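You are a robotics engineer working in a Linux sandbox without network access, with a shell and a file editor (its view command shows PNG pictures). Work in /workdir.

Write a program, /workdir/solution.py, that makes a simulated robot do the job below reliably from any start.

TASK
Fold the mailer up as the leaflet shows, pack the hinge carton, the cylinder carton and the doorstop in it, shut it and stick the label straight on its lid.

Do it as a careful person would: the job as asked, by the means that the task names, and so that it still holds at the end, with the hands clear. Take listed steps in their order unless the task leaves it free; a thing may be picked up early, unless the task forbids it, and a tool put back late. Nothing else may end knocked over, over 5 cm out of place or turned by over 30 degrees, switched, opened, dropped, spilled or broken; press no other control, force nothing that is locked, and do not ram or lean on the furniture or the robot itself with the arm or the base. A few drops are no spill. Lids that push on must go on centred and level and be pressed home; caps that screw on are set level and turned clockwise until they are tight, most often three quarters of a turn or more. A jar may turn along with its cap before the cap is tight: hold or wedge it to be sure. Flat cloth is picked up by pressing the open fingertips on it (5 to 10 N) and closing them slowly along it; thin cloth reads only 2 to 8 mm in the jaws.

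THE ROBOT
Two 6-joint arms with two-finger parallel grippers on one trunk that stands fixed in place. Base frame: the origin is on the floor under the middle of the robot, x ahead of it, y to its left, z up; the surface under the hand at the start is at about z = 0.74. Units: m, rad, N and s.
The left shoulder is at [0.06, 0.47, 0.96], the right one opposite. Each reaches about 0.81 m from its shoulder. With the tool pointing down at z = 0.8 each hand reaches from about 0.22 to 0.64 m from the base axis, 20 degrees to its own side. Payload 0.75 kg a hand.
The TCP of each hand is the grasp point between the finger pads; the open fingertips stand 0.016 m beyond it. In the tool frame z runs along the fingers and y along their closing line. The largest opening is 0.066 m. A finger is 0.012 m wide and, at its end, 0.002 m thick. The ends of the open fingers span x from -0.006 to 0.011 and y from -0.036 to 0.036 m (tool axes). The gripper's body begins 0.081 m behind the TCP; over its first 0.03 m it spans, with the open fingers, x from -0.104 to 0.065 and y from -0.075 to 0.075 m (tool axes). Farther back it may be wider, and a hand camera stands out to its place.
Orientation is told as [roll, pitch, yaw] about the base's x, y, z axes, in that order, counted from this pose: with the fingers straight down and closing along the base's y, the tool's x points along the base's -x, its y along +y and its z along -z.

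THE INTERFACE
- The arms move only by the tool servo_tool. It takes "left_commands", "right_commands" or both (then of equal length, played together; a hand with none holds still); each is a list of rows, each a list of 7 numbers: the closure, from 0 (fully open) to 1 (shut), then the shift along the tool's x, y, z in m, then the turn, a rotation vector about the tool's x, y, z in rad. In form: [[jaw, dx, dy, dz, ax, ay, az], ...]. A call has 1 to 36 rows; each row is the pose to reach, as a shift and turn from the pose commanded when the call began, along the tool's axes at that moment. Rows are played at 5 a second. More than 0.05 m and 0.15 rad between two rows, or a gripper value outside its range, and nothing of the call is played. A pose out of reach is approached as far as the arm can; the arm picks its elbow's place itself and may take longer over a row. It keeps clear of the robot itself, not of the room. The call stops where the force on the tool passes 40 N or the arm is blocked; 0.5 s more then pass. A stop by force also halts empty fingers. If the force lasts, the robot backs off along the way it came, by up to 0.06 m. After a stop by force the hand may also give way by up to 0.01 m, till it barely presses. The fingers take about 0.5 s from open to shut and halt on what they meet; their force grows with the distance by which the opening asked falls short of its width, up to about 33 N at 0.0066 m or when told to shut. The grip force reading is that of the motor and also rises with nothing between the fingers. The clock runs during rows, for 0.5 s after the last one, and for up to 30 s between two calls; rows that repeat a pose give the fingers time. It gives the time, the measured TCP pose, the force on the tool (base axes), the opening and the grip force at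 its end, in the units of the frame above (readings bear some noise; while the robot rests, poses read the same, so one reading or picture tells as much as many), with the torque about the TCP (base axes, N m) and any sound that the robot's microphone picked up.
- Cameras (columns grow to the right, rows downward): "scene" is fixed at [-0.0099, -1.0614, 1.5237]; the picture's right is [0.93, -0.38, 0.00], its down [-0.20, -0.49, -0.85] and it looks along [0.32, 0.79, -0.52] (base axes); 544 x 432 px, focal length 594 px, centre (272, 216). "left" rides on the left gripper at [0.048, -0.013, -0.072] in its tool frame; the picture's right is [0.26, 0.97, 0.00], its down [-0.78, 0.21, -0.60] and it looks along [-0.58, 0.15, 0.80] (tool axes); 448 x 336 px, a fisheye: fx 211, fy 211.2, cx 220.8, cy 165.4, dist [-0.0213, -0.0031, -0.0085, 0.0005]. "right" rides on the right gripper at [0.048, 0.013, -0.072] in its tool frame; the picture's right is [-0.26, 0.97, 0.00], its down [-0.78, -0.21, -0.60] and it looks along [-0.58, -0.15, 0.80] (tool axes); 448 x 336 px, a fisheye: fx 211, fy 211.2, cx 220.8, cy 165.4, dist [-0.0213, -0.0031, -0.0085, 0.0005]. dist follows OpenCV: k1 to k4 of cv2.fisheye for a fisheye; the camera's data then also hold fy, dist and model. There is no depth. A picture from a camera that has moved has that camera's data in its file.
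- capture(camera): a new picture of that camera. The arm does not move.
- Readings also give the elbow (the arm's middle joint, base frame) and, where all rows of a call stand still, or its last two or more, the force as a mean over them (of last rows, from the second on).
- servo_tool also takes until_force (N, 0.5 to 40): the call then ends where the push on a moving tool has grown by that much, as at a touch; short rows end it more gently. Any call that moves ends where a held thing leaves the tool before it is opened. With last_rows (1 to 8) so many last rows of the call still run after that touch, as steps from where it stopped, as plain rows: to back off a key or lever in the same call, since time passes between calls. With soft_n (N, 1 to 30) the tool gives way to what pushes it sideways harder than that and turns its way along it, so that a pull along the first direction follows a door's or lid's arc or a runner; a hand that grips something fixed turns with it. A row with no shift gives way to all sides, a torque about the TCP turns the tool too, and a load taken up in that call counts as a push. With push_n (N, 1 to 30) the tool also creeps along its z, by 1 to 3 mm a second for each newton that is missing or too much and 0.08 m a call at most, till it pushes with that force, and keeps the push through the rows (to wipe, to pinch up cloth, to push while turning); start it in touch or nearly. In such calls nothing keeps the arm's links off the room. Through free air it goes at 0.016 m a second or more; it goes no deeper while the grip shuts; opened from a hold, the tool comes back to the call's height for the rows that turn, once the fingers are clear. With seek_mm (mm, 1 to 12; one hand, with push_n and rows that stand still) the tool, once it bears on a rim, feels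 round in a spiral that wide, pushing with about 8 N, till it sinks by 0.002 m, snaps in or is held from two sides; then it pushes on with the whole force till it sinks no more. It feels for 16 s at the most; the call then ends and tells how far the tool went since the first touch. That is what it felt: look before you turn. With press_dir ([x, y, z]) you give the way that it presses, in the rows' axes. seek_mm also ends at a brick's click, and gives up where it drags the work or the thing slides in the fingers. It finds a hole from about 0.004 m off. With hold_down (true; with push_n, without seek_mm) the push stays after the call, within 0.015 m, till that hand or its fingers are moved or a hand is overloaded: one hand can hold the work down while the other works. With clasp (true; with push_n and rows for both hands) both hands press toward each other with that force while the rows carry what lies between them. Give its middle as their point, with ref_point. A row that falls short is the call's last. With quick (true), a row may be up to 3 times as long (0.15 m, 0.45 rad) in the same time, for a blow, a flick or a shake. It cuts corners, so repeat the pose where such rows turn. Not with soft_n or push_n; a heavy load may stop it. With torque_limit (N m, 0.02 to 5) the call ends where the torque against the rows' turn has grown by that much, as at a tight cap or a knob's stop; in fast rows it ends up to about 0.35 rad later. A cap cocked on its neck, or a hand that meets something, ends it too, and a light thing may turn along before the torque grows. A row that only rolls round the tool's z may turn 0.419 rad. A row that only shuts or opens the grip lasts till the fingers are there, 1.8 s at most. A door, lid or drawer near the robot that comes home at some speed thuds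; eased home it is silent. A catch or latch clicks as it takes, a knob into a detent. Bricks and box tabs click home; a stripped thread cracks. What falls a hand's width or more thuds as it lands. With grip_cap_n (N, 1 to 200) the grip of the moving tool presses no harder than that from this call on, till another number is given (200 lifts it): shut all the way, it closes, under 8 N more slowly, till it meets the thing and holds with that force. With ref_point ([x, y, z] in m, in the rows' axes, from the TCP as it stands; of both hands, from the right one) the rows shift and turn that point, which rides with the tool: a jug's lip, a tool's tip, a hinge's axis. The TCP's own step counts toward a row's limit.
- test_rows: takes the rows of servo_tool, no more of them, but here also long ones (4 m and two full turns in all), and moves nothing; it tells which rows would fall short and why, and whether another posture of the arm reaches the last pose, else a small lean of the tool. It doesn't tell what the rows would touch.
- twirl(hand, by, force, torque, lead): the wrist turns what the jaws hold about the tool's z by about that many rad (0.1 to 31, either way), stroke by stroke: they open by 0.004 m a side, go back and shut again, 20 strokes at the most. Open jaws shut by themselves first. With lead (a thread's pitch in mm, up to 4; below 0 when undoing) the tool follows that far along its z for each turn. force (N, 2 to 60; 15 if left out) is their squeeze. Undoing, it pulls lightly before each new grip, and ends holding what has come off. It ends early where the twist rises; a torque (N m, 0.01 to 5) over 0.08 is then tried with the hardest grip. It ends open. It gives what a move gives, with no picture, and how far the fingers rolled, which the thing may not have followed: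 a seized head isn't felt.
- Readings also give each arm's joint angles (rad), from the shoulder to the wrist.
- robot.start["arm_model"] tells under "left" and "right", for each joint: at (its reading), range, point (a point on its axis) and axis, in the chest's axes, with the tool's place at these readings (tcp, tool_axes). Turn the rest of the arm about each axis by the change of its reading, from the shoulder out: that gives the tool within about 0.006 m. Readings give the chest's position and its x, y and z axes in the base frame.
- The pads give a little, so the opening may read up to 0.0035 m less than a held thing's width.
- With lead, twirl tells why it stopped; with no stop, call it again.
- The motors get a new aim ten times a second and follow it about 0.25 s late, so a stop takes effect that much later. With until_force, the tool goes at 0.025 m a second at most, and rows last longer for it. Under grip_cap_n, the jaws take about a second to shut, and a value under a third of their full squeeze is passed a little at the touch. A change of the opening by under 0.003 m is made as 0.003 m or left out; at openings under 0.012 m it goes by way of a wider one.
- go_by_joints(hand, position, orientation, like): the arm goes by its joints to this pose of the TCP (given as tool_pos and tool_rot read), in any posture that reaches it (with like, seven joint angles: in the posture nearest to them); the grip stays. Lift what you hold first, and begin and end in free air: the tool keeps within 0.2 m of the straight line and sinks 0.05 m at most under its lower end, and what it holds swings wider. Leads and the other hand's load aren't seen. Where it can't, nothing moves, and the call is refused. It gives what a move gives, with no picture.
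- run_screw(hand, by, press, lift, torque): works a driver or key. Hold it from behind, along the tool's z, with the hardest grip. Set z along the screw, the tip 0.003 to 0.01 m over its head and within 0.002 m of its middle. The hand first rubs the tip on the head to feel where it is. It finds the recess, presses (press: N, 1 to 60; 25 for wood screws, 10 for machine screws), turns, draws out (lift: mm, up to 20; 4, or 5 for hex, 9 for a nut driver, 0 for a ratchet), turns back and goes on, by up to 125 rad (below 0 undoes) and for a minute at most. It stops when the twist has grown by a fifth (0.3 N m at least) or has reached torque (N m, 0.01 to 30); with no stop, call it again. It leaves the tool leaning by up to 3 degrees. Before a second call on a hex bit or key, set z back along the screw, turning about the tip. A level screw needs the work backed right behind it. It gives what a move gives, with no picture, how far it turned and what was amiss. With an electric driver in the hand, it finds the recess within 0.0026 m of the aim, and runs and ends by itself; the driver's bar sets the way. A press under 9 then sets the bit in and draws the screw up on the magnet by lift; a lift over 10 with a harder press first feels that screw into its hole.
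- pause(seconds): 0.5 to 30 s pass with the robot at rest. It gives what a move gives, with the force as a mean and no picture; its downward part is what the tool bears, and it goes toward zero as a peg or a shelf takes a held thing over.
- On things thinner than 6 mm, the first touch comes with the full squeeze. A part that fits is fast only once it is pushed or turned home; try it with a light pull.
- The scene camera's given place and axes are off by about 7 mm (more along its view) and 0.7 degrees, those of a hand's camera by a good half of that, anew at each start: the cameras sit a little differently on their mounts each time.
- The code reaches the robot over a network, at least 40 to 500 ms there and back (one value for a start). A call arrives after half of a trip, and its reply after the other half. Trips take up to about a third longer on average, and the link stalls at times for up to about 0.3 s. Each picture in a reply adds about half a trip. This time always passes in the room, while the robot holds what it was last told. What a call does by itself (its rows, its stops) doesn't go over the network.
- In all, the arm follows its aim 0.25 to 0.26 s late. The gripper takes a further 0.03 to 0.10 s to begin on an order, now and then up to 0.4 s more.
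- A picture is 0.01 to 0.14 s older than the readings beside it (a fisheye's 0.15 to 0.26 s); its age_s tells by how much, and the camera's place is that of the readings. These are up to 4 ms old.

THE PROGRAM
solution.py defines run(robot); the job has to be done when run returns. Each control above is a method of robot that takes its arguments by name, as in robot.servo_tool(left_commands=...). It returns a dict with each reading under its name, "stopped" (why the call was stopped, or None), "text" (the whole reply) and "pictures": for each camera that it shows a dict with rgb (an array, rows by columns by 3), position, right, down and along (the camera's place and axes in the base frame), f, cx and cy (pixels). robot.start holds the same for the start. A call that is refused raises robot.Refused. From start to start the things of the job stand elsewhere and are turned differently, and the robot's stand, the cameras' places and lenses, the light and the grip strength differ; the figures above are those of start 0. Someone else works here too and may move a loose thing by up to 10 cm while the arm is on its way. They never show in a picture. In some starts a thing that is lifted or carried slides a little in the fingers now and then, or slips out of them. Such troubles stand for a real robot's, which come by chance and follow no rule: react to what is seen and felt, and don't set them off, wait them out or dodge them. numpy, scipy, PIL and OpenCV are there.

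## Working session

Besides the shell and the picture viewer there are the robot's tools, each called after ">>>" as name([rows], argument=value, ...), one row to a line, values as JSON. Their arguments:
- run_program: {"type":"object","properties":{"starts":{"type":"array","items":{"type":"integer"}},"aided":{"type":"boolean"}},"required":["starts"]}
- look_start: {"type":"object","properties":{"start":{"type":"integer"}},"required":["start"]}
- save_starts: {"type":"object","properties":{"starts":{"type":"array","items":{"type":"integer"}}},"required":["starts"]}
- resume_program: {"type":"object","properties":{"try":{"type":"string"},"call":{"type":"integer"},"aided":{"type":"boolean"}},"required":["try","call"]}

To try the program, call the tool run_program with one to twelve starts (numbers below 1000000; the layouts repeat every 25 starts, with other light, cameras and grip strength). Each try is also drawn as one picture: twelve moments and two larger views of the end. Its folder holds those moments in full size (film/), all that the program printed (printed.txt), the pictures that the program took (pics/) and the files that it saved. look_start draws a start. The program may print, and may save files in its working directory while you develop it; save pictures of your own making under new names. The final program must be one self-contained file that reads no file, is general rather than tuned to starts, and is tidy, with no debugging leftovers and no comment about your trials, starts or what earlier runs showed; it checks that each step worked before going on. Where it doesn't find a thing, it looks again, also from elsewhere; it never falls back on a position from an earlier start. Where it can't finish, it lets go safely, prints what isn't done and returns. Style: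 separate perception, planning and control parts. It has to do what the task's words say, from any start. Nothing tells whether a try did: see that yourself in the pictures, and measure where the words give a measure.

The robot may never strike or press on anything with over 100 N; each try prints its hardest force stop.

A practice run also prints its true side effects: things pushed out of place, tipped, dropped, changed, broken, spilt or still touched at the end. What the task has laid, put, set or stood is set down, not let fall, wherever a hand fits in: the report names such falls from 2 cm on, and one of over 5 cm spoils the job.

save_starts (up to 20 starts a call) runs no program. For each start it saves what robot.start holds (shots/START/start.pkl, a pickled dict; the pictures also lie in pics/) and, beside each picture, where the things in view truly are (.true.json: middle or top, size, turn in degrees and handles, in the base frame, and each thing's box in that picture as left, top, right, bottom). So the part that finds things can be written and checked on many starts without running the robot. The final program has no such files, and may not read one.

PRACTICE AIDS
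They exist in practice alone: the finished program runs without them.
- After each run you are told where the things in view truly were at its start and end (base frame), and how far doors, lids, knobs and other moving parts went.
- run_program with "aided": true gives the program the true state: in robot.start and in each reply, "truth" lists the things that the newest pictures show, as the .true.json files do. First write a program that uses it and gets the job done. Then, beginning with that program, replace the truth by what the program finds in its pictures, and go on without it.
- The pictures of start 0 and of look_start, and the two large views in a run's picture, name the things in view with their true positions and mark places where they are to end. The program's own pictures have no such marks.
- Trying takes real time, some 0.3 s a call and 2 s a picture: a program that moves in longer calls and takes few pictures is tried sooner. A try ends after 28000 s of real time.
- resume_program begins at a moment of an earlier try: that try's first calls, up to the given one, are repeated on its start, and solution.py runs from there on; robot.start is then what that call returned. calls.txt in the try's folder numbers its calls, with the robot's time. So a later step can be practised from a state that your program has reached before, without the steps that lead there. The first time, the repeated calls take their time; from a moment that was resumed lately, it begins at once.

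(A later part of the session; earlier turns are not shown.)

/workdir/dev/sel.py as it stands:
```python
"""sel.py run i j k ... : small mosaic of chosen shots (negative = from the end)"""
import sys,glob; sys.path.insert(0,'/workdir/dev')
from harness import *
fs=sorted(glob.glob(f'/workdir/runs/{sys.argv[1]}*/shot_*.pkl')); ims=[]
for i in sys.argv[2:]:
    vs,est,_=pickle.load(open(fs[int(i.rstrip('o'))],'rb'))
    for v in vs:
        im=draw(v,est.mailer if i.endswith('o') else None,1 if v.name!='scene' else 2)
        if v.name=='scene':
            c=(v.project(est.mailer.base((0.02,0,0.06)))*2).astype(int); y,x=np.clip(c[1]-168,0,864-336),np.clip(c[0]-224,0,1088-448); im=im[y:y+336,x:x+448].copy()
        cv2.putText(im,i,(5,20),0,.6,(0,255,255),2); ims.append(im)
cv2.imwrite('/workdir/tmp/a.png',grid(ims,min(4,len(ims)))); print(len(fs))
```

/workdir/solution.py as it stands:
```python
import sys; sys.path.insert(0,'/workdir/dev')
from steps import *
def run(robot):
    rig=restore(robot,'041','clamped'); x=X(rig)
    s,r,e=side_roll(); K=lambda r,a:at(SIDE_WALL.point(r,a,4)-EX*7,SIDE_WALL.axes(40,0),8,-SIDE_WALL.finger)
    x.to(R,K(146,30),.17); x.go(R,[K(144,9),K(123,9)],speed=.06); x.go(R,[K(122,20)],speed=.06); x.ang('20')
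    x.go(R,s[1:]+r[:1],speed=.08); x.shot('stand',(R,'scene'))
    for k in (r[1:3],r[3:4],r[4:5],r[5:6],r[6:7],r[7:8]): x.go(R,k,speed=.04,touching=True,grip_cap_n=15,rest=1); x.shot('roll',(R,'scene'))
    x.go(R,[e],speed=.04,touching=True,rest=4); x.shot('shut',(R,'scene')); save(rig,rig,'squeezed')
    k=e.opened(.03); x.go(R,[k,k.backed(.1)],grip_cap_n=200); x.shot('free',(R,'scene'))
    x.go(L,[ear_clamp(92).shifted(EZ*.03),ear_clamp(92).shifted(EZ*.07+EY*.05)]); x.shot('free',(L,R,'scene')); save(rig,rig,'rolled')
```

```bash
cd /workdir
cat runs/035*/solution.py; cut -c1-260 runs/035*/printed.txt; python dev/sel.py 035 0 1 2 3
```

```text
import sys; sys.path.insert(0,'/workdir/dev')
from steps import *
def run(robot):
    rig=restore(robot,'034','front'); x=X(rig)
    ear(rig,x,'front',L,66); ear(rig,x,'back',L,58); x.est.expect({'left front ear':75,'left back ear':75},10)
    hold(rig,x,L); save(rig,rig,'lears')
    x.go(R,[inner_wall_hold(100)])
    ear(rig,x,'front',R,66); ear(rig,x,'back',R,58); x.est.expect({'right front ear':75,'right back ear':75},10)
    x.to(R,SIDE_FLAP.prise(0,30)[0][0]); x.see(R); save(rig,rig,'ears')
    side(rig,x,R); save(rig,rig,'rolled')
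ear | mailer [0.359, 0.004, 0.742] -3.0 t0 Lfront ear=140 Rfront ear=-1 Rback ear=-1 front=57 Lback ear=-3 back~=57 | l:[-45.9  72.6  40. ] Fz4 o0.0 r:[   2.  -214.7    4.1] Fz12 o65.9
ear | mailer [0.356, 0.004, 0.742] -2.0 t0 Lback ear=132 back=52 Lfront ear=70 Lwing=1 Rfront ear=-1 Rback ear=-1 | l:[50.5 71.7 41.4] Fz4 o0.0 r:[   2.  -214.7    4.1] Fz13 o65.9
see left 0.77 [358.4   7.4  -2.2] front=65.4~1.0 back=65.2~2.9 lid=-8.4~5.7 left front ear=71.6~7.3 left back ear=75.0~10.0 | TRUE mailer [0.356, 0.004, 0.742] -2.0 t0 Rfront ear=-1 Rback ear=-1 Lfront ear=70 Lback ear=66 Lwing=1
felt [ -0.4 213.1   3.1] [ -0.4 213.1   3.6] [-10.2   7.6  14.8]
CHECKPOINT lears call 138 t=181.8
ear | mailer [0.362, 0.002, 0.742] -1.0 t0 Rfront ear=142 front=57 Lfront ear=70 Lback ear=66 Rback ear=-1 | l:[  2.7 211.5   3.9] Fz12 o65.9 r:[-45.9 -73.6  38.5] Fz4 o0.0
ear | mailer [0.361, 0.002, 0.742] -2.0 t0 Rback ear=128 back=54 Lback ear=66 Lfront ear=70 | l:[  3.4 211.    4.3] Fz14 o65.9 r:[ 51.5 -72.9  41.2] Fz4 o0.0
see right 0.45 [363.5   6.5  -0.4] front=65.2~1.0 back=65.2~2.8 lid=-8.2~5.7 left front ear=71.2~7.3 left back ear=75.0~10.0 right front ear=69.8~2.7 right back ear=73.1~4.6 | TRUE mailer [0.361, 0.002, 0.742] -2.0 t0 Lback ear=66 Rfront ear=71 Lfront ear=70 R
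CHECKPOINT ears call 157 t=215.2
prise top mailer [0.361, 0.002, 0.742] -1.0 t0 Rinner=18 Rtop=10 Rback ear=64 Rfront ear=71 Lback ear=66 Lfront ear=70
prised mailer [0.361, 0.002, 0.742] -1.0 t0 Rinner=2 Rback ear=64 Rfront ear=71 Lback ear=66 Lfront ear=70
scoop [   2.4 -232.7   -0. ] [  0.  226.6   0.7] [ -6.1 -11.3   7.3]
up | mailer [0.363, 0.002, 0.742] -1.0 t0 Rback ear=64 Rfront ear=71 Rinner=4 Lback ear=66 Lfront ear=70 | l:[  5.2 212.2   3.9] Fz15 o65.9 r:[  -0.2 -110.2   51.1] Fz4 o0.0
56 | mailer [0.363, 0.002, 0.742] -1.0 t0 Rfront ear=71 Rback ear=64 Lback ear=66 Lfront ear=70 Rinner=4 | l:[  5.2 212.2   3.9] Fz15 o65.9 r:[ -0.2 -86.8  69.9] Fz-4 o56.0
54 | mailer [0.363, 0.002, 0.742] -1.0 t0 Rfront ear=71 Rback ear=64 Lback ear=66 Lfront ear=70 front=57 | l:[  5.2 212.2   3.9] Fz14 o65.9 r:[ -0.3 -81.6  59.7] Fz1 o53.0
48 | mailer [0.363, 0.002, 0.742] -1.0 t0 Rfront ear=71 Rback ear=64 front=57 back=54 Lback ear=66 | l:[  5.2 212.2   3.9] Fz15 o65.9 r:[ -1.6 -82.   44.7] Fz2 o46.9
40 | mailer [0.363, 0.002, 0.742] -1.0 t0 Rfront ear=71 Rback ear=64 front=57 back=54 Rinner=4 | l:[  5.2 212.2   3.9] Fz16 o65.9 r:[ -0.4 -85.1  31.6] Fz4 o40.3
26 | mailer [0.363, 0.002, 0.742] -1.0 t0 Rfront ear=71 Rback ear=64 Rinner=4 front=57 back=54 | l:[  5.2 212.2   3.9] Fz15 o65.9 r:[ -0.4 -92.8  23.3] Fz2 o28.7
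5 | mailer [0.363, 0.002, 0.742] -1.0 t0 Rfront ear=71 Rback ear=64 Rinner=4 Lback ear=66 Lfront ear=70 | l:[  5.2 212.2   3.9] Fz15 o65.9 r:[  -1.1 -103.6   20.8] Fz-5 o4.7
CHECKPOINT rolled call 194 t=253.7
13
```

View /workdir/tmp/a.png

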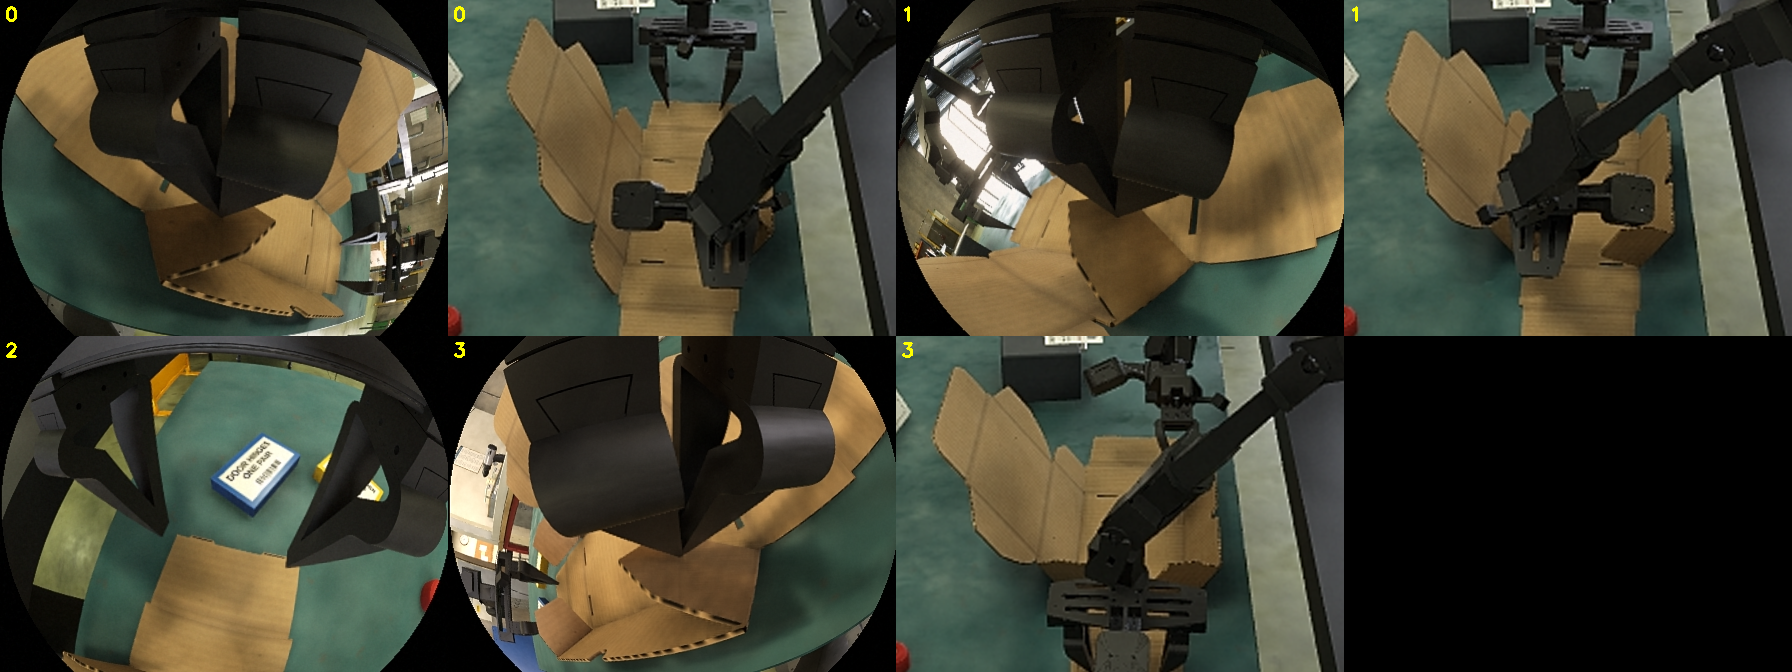

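```bash
cd /workdir; ls; ls runs | tail -8; wc -l src/*.py dev/*.py
```

```text
dev
pics
runs
shots
solution.py
src
start0
tmp
035_start21
036_start21
037_start21
038_start21
039_start21
040_start21
041_start21
042_start21
  340 src/a_geometry.py
  383 src/b_perception.py
  222 src/c_control.py
  145 src/d_planning.py
   27 dev/cam.py
   66 dev/check.py
   35 dev/errfit.py
   63 dev/flatfit.py
   93 dev/harness.py
   31 dev/kin0.py
   30 dev/layouts.py
    7 dev/mosaic.py
   12 dev/sel.py
   25 dev/steps.py
 1479 total
```

```bash
cd /workdir; cat src/a_geometry.py src/d_planning.py
```

```text
"""Fold a roll-end mailer, pack three things in it, shut it and stick a label on its lid.

Parts: geometry (arms, cameras, the card), perception, control, planning, and the job itself.
Lengths are in metres and angles in radians, unless a name or a comment says mm or degrees.
"""
import re

import cv2
import numpy as np
from scipy.ndimage import gaussian_filter, map_coordinates
from scipy.spatial.transform import Rotation

# ======================================================================================
# Geometry
# ======================================================================================

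HANDS = ("left", "right")
SIDE = {"left": 1, "right": -1}
OTHER = {"left": "right", "right": "left"}
EX, EY, EZ = np.eye(3)
MM, DEG = 0.001, np.pi / 180
TABLE_Z = 0.74
TOOL_DOWN = np.diag([-1.0, 1.0, -1.0])
TIP = np.array([5.0, 0.0, 16.0]) * MM       # the point between the fingertips, from the TCP
MAX_OPENING = 0.066


class Setback(Exception):
    """A step that could not be done."""


def unit(v):
    v = np.asarray(v, float)
    return v / (np.linalg.norm(v, axis=-1, keepdims=True) + 1e-12)


def wrap(angle, period=2 * np.pi):
    return (angle + period / 2) % period - period / 2


def skew(v):
    return np.array([[0, -v[2], v[1]], [v[2], 0, -v[0]], [-v[1], v[0], 0]])


def turn(rotvec):
    angle = np.sqrt(rotvec[0] ** 2 + rotvec[1] ** 2 + rotvec[2] ** 2)
    if angle < 1e-9:
        return np.eye(3)
    k = skew(rotvec) / angle
    return np.eye(3) + np.sin(angle) * k + (1 - np.cos(angle)) * k @ k


def rotvec(matrix):
    return Rotation.from_matrix(matrix).as_rotvec()


class Pose:
    """A rigid transform; `a @ b` chains two, `a(points)` maps points."""

    def __init__(self, p=(0, 0, 0), R=None):
        self.p = np.array(p, float)
        self.R = np.eye(3) if R is None else np.array(R, float)

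    def __matmul__(self, other):
        return Pose(self.p + self.R @ other.p, self.R @ other.R)

    def __call__(self, points):
        return np.asarray(points, float) @ self.R.T + self.p

    def inverse(self):
        return Pose(-self.R.T @ self.p, self.R.T)

    def shifted(self, by):
        return Pose(self.p + by, self.R)

    def toward(self, other, share):
        spin = turn(rotvec(self.R.T @ other.R) * share)
        return Pose(self.p + (other.p - self.p) * share, self.R @ spin)

    def gap(self, other):
        """Distance and angle to another pose."""
        return np.linalg.norm(other.p - self.p), np.linalg.norm(rotvec(self.R.T @ other.R))


class Hold(Pose):
    """A pose of the point between a gripper's fingertips, and the opening between them."""

    def __init__(self, pose, opening):
        super().__init__(pose.p, pose.R)
        self.opening = opening

    def moved(self, transform):
        return Hold(transform @ self, self.opening)

    def shifted(self, by):
        return Hold(super().shifted(by), self.opening)

    def backed(self, by):
        return self.shifted(-self.R[:, 2] * by)

    def opened(self, opening):
        return Hold(self, opening)

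    def toward(self, other, share):
        return Hold(super().toward(other, share), self.opening + (other.opening - self.opening) * share)

    def sided(self, hand):
        """A hold given for the left hand, for either hand."""
        flip = np.array([1, SIDE[hand], 1])
        return Hold(Pose(self.p * flip, self.R * np.outer(flip, flip)), self.opening)


def about(point, spin):
    """The transform that turns by a rotation vector about a point."""
    R = turn(spin)
    return Pose(point - R @ point, R)


def on_table(x, y, yaw):
    return Pose((x, y, TABLE_Z), turn(EZ * yaw))


def tool_axes(pointing, looking):
    """Tool axes with the fingers along `pointing` and the camera facing nearest to `looking`."""
    z = unit(pointing)
    x = -unit(looking - z * (z @ looking))
    return np.column_stack([x, np.cross(z, x), z])


def leaning(heading, tilt, looking):
    """Tool axes with the fingers tilted from straight down toward `heading` (all in degrees)."""
    ahead = turn(EZ * heading * DEG) @ EX
    return turn(np.cross(ahead, EZ) * tilt * DEG) @ turn(EZ * looking * DEG) @ TOOL_DOWN


class Kinematics:
    """The six joints of one arm, from the robot's own description of it."""

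    JOINTS = [0, 1, 3, 4, 5, 6]

    def __init__(self, model, chest):
        pick = lambda key: np.array(model[key], float)[self.JOINTS]
        self.home, self.limits = pick("at"), pick("range")
        self.points, self.axes = pick("point") + chest, unit(pick("axis"))
        axes = Rotation.from_matrix(np.array(model["tool_axes"]).T).as_matrix()
        self.tool = Pose(np.array(model["tcp"]) + chest, axes)

    def chain(self, q):
        """The TCP's pose, and a point and the axis of each joint."""
        R, t = np.eye(3), np.zeros(3)
        points, axes = np.empty((6, 3)), np.empty((6, 3))
        for i in range(6):
            points[i], axes[i] = R @ self.points[i] + t, R @ self.axes[i]
            R = R @ turn(self.axes[i] * (q[i] - self.home[i]))
            t = points[i] - R @ self.points[i]
        return Pose(t, R) @ self.tool, points, axes

    def forward(self, q):
        return self.chain(q)[0]

    def jacobian(self, q, point=None):
        pose, points, axes = self.chain(q)
        point = pose.p if point is None else point
        return np.vstack([np.cross(axes, point - points).T, axes.T])

    def inverse(self, goal, near=None):
        """The joint angles that reach a pose, or None: those next to `near`, else with the wrist bent down."""
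        q = self._solve(goal, self.home if near is None else near)
        if q is not None and near is None:
            q[3:] = wrap(q[3:] if wrap(q[4]) > 0 else q[3:] * (1, -1, 1) + (np.pi, 0, np.pi))
        return q if q is not None and (self.limits[:, 0] < q).all() and (q < self.limits[:, 1]).all() else None

    def _solve(self, goal, q):
        q = np.array(q, float)
        for _ in range(40):
            pose, points, axes = self.chain(q)
            error = np.r_[goal.p - pose.p, rotvec(goal.R @ pose.R.T)]
            if np.abs(error).max() < 5e-5:
                return q
            J = np.vstack([np.cross(axes, pose.p - points).T, axes.T])
            step = np.linalg.solve(J.T @ J + 1e-5 * np.eye(6), J.T @ error)
            q = q + step * min(1, 0.5 / np.abs(step).max())
            q[2] = max(q[2], 0.1)
        return None


class Lens:
    """A pinhole or fisheye camera model; points and rays are in the camera's axes."""

    def __init__(self, data):
        self.focal = np.array([data["f"], data.get("fy", data["f"])], float)
        self.centre = np.array([data["cx"], data["cy"]], float)
        self.dist = np.array(data["dist"], float) if data.get("model") == "fisheye" else None

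    def _stretch(self, angle):
        a2 = angle * angle
        return 1 + a2 * (self.dist[0] + a2 * (self.dist[1] + a2 * (self.dist[2] + a2 * self.dist[3])))

    def project(self, points):
        xy, z = points[..., :2], points[..., 2:]
        if self.dist is None:
            return self.centre + self.focal * xy / np.maximum(z, 1e-3)
        radius = np.linalg.norm(xy, axis=-1, keepdims=True) + 1e-12
        angle = np.arctan2(radius, z)
        return self.centre + self.focal * xy / radius * angle * self._stretch(np.minimum(angle, 1.2))

    def rays(self, pixels):
        xy = (np.asarray(pixels, float) - self.centre) / self.focal
        if self.dist is None:
            return unit(np.concatenate([xy, np.ones_like(xy[..., :1])], -1))
        radius = np.linalg.norm(xy, axis=-1, keepdims=True) + 1e-12
        angle = radius
        for _ in range(8):
            angle = radius / self._stretch(np.minimum(angle, 1.2))
        return np.concatenate([np.sin(angle) * xy / radius, np.cos(angle)], -1)


def block(x, y, z):
    return np.array([(a, b, c) for a in x for b in y for c in z], float) * MM


def gripper_parts(opening):
    """Convex pieces of the gripper, as corner points in the frame of the fingertips."""
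    parts = []
    for side in (1, -1):
        sections = (((-5, 5), 2, 0), ((-24, 14), 20, -46), ((-35, 25), 28, -68))
        finger = np.vstack([block(x, (0, side * thick), (z,)) for x, thick, z in sections])
        parts.append(finger + EY * side * opening / 2)
        parts.append(block((-28, 20), (0, side * 30), (-68, -90)) + EY * side * opening / 2)
    parts.append(block((-40, 30), (-76, 76), (-84, -128)))
    parts.append(block((-35, 25), (-30, 30), (-128, -240)))
    parts.append(block((-110, -40), (-22, 22), (-95, -143)))
    parts.append(block((30, 60), (-25, 25), (-78, -108)))
    return parts


CARD = 2.8 * MM          # thickness of the card
HINGES = ["front", "back", "lid", "tuck"] + [
    f"{hand} {part}" for hand in HANDS
    for part in ("front ear", "back ear", "outer", "top", "inner", "wing")]


class Panel:
    """One stiff piece of the blank. It is described as it lies flat, in the mailer's frame:
    the origin under the middle of the floor, x toward the lid, y to the left."""

    def __init__(self, name, parent, hinge, outward, outline):
        self.name, self.parent = name, parent
        self.outward = np.array([*outward, 0.0])
        self.pivot = np.array([*hinge, 0.0]) * MM + EZ * CARD / 2
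        self.axis = np.cross(self.outward, EZ)
        flat = np.array(outline, np.float32)
        hull = cv2.convexHull(flat, clockwise=False)[:, 0].astype(float) * MM
        along = unit(np.roll(hull, -1, 0) - hull)
        self.normals = np.column_stack([along[:, 1], -along[:, 0]])
        self.offsets = (self.normals * hull).sum(1)
        self.corners = np.column_stack([hull, np.full(len(hull), CARD / 2)])

    def outside_by(self, flat_points):
        """How far points of the panel's plane lie outside its outline."""
        return (flat_points[..., :2] @ self.normals.T - self.offsets).max(-1)


def make_panels():
    def both(half):
        return half + [(x, -y) for x, y in half]

    panels = [
        Panel("floor", None, (0, 0), (0, 0), both([(-61.5, 103.2), (61.5, 103.2)])),
        Panel("front", "floor", (-61.5, 0), (-1, 0), both([(-61.5, 100), (-124.5, 100)])),
        Panel("back", "floor", (61.5, 0), (1, 0), both([(61.5, 100), (124.7, 100)])),
        Panel("lid", "back", (124.7, 0), (1, 0), both([(124.7, 92), (244.3, 92)])),
        Panel("tuck", "lid", (244.3, 0), (1, 0),
              both([(244.3, 87), (278, 87), (289, 84), (297, 76), (300, 65)]))]
    ear = [(65, 100), (65, 152), (68.5, 155.4), (107.4, 155.4), (120.5, 132.6), (122.8, 100)]
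    wing = [(127, 92), (128, 100), (131.5, 108.5), (137.5, 116.5), (145.5, 123.7),
            (162.6, 136.3), (177.5, 145), (218.5, 145), (237, 92)]
    for hand, s in SIDE.items():
        def add(part, parent, hinge, outline):
            panels.append(Panel(f"{hand} {part}", parent, (0, s * hinge), (0, s),
                                [(x, s * y) for x, y in outline]))

        def band(x0, y0, x1, y1):
            return [(-x0, y0), (x0, y0), (x1, y1), (-x1, y1)]

        add("front ear", "front", 100, [(-x, y) for x, y in ear])
        add("back ear", "back", 100, ear)
        add("outer", "floor", 103.2, band(62.5, 103.2, 62.5, 166.4))
        add("top", f"{hand} outer", 166.4, band(58.3, 166.4, 58.3, 173.3))
        add("inner", f"{hand} top", 173.3, band(58.3, 173.3, 55.3, 232.6))
        add("wing", "lid", 92, wing)
    return {panel.name: panel for panel in panels}


PANELS = make_panels()


class Mailer:
    """The mailer's shape: where its floor lies and how far each crease is folded."""

    def __init__(self, place, angles):
        self.place = np.array(place, float)
        self.angle = dict(angles)
        self.base = on_table(*self.place)
        self.frame = {"floor": self.base}
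        for name in HINGES:
            panel = PANELS[name]
            self.frame[name] = self.frame[panel.parent] @ about(panel.pivot, panel.axis * self.angle[name])

    def folded(self, changes):
        """The same mailer with some creases at other angles (in degrees)."""
        return Mailer(self.place, {**self.angle, **{k: v * DEG for k, v in changes.items()}})

    def degrees(self, name):
        return self.angle[name] / DEG

    def hinge(self, name):
        return self.frame[name](PANELS[name].pivot), self.frame[name].R @ PANELS[name].axis

    def corners(self, name):
        return self.frame[name](PANELS[name].corners)

    def cast(self, origin, rays):
        """For each panel (rows) and ray (columns), the distance at which the ray meets it."""
        hits = np.full((len(PANELS), len(rays)), np.inf)
        for row, (name, panel) in enumerate(PANELS.items()):
            frame = self.frame[name]
            start, way = frame.R.T @ (origin - frame.p), rays @ frame.R
            face = CARD if start[2] > CARD / 2 else 0.0
            reach = (face - start[2]) / np.where(np.abs(way[:, 2]) < 1e-9, 1e-9, way[:, 2])
            inside = (reach > 0) & (panel.outside_by(start + way * reach[:, None]) < 0)
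            hits[row, inside] = reach[inside]
        return hits


def carried_by(name):
    """The creases that move a panel."""
    return [] if name == "floor" else [name] + carried_by(PANELS[name].parent)


# ======================================================================================
# Planning
# ======================================================================================
# Strokes are laid out for the left hand, in the mailer's frame, in mm and degrees.

def at(point, axes, opening=66.0, finger=0):
    """The hold that puts one fingertip (+1 or -1 along the tool's y), or their middle, at a point."""
    middle = np.asarray(point, float) - axes[:, 1] * finger * opening / 2
    return Hold(Pose(middle * MM, axes), opening * MM)


def resting(hold, z):
    """The same hold at the height at which its lowest point is at z."""
    return hold.shifted(EZ * (z * MM - hold(np.vstack(gripper_parts(hold.opening)))[:, 2].min()))


def on_panel(name, angles, pose, opening):
    """A hold that rides on a panel, given as if the blank lay flat."""
    shape = Mailer((0, 0, 0), {hinge: angles.get(hinge, 0) * DEG for hinge in HINGES})
    return Hold(shape.base.inverse() @ shape.frame[name] @ pose, opening * MM)


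class Flap:
    """A flap with a level crease, worked by a hand whose jaws close across that crease."""

    def __init__(self, crease, outward, length, looking, forward=0):
        self.forward = forward
        self.crease, self.outward, self.length, self.looking = np.array([*crease, 0.0]), outward, length, looking
        self.finger = int(np.sign(self.axes(0)[:, 1] @ outward))

    def axes(self, tilt, forward=0):
        return turn(np.cross(EZ, self.outward) * tilt * DEG) @ leaning(0, forward, self.looking)

    def point(self, radius, angle, behind=1.4):
        """A point at or `behind` the middle of the card when the flap is folded up by `angle`."""
        c, s = np.cos(angle * DEG), np.sin(angle * DEG)
        return self.crease + self.outward * (radius * c + behind * s) + EZ * (1.4 + radius * s - behind * c)

    def outer_finger(self, point, tilt, opening=66.0):
        return at(point, self.axes(tilt, self.forward), opening, self.finger)

    def prise(self, forward, top, jaws=66.0):
        """One finger on the table at the flap's edge, one on the card behind its crease; then rock."""
        corner = EZ * 5 * np.sin(forward * DEG)
        anchor = self.crease + self.outward * (self.length + 1 - jaws) + EZ * 2.8

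        def edge(gap, z):
            return at(self.point(self.length + gap, 0) + EZ * z + corner, self.axes(7, forward), jaws, self.finger)

        def rocked(angle):
            span = self.point(self.length + 1, angle) - anchor
            tilt = -np.arctan2(span[2], span @ self.outward) / DEG
            return at(anchor + corner, self.axes(tilt, forward), np.linalg.norm(span), -self.finger)

        return ([edge(12, 70), edge(8, 8)], [edge(5, -1), edge(-1, -1)],
                [rocked(angle) for angle in np.linspace(0, top, 8)])

    def scoop(self, tilt, opening):
        """Slide the outer finger along the table under the raised edge."""
        return [resting(self.outer_finger(self.point(self.length + gap, 0), tilt, opening), z)
                for gap, z in ((15, 45), (13, 7), (8, -0.5), (-6, -0.5))]


WALL_SIDE = {"back": 1, "front": -1}
# How the ear is bent and how the fingers swivel on it (degrees), at each angle of its wall.
WALL_ANGLES = (0, 22, 44, 66, 88, 110, 132, 146)
EAR_BEND = (45, 45, 30, 15, 0, -15, -30, -38)
EAR_SWIVEL = {"back": (0, 15, 30, 45, 45, 45, 45, 45), "front": (-8, 10, 29, 43, 47, 52, 52, 52)}


def ear_flap(wall):
    s = WALL_SIDE[wall]
    return Flap((s * 95, 100), EY, 55.4, 180 if s > 0 else 0, EAR_SWIVEL[wall][0])


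def ear_pinch(wall, angle, opening=0.0):
    """The hold on an ear by which its wall is folded to `angle`."""
    s = WALL_SIDE[wall]
    bend, swivel = (np.interp(angle, WALL_ANGLES, table) for table in (EAR_BEND, EAR_SWIVEL[wall]))
    axes = turn(-EZ * s * swivel * DEG) @ leaning(-90, 90, ear_flap(wall).looking)
    pose = Pose(np.array([s * 97, 126, 1.4]) * MM, axes)
    return on_panel(f"left {wall} ear", {wall: angle, f"left {wall} ear": bend}, pose, opening)


def inner_wall_hold(z):
    return at((0, 212, z), leaning(-90, 8, 90))


def ear_sweep(wall, wall_angle, last=140):
    """Shut fingers push an ear in from behind."""
    s, ear = WALL_SIDE[wall], f"left {wall} ear"
    axes = leaning(-90, 42, 180) if s > 0 else leaning(-92, 45, 0)

    def key(angle, behind):
        point = Pose(np.array([s * 90, 141, -behind]) * MM)
        return Hold(Pose(on_panel(ear, {wall: wall_angle, ear: angle}, point, 0).p, axes), 0.0)

    first = key(0, 36)
    return [first.backed(0.05), first] + [key(angle, np.interp(angle, (10, 90), (14, 3)))
                                          for angle in np.linspace(10, last, 7)]


SIDE_WALL = Flap((0, 103.2), EY, 129.4, 0)


def front_hold(x=-61.5, z=36, opening=0):
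    """The hold on the front wall from above."""
    return at((x, 58, z), leaning(0, 0, 90), opening)


def side_lift():
    """One finger goes under the side's raised edge and stands the side up."""
    def key(radius, angle, tilt, forward):
        return at(SIDE_WALL.point(radius, angle, 2) - EX * 10, SIDE_WALL.axes(tilt, forward), 50, SIDE_WALL.finger)

    under = [key(150, 25, 38, 0), key(146, 5.5, 38, 0), key(114, 7, 38, 0)]
    rise = [key(113, *row) for row in ((18, 38, 0), (32, 38, 0), (46, 35, 3), (60, 28, 10), (74, 22, 18), (88, 20, 22))]
    away = [key(113, 65, 24, 15), key(113, 45, 30, 8), key(160, 40, 30, 8)]
    return under, rise, away


def ear_clamp(wall_angle, ear_angle=68):
    """Level fingers bear on the back ear's corner and draw its wall up, till they lie across both ears."""
    angles = {"back": wall_angle, "left back ear": ear_angle}
    x, y, z = on_panel("left back ear", angles, Pose(np.array([107.4, 155.4, 1.4]) * MM), 0).p / MM
    axes = leaning(-90, 75, -90)
    bearing = np.array([x - 8, y, z + 9 * np.tan(max(wall_angle - 60, 0) * DEG)])
    return at(bearing - axes @ (13, 0, -38), axes, 4)


def side_roll():
    """The inner fingertip stands the side up and rolls it over; then the jaws close on the double wall."""
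    def key(y, z, tilt, forward, opening):
        return at((-7, y, z), SIDE_WALL.axes(tilt, forward), opening, -SIDE_WALL.finger)

    def rolled(angle, radius, tilt, opening):
        c, s = np.cos(angle * DEG), np.sin(angle * DEG)
        return key(103.2 - 3.5 * (1 - c) - radius * s + 3 * c, 64.6 + 3.5 * s + radius * c + 3 * s,
                   tilt, 22, opening)

    stand = [key(*SIDE_WALL.point(radius, angle, 4)[1:], tilt, forward, 8) for radius, angle, tilt, forward
             in ((160, 32, 42, 0), (122, 30, 42, 0), (120, 45, 40, 2), (118, 60, 30, 10), (117, 75, 22, 18))]
    roll = [rolled(*row) for row in ((0, 54, 20, 8), (25, 51, 18, 8), (50, 48, 15, 25), (75, 45, 10, 55),
                                     (100, 43, 5, 56), (125, 43, 0, 47), (150, 43, 0, 33), (170, 43, 0, 19))]
    return stand, roll, at((-7, 99.8, 24), SIDE_WALL.axes(0, 22), 0)
```

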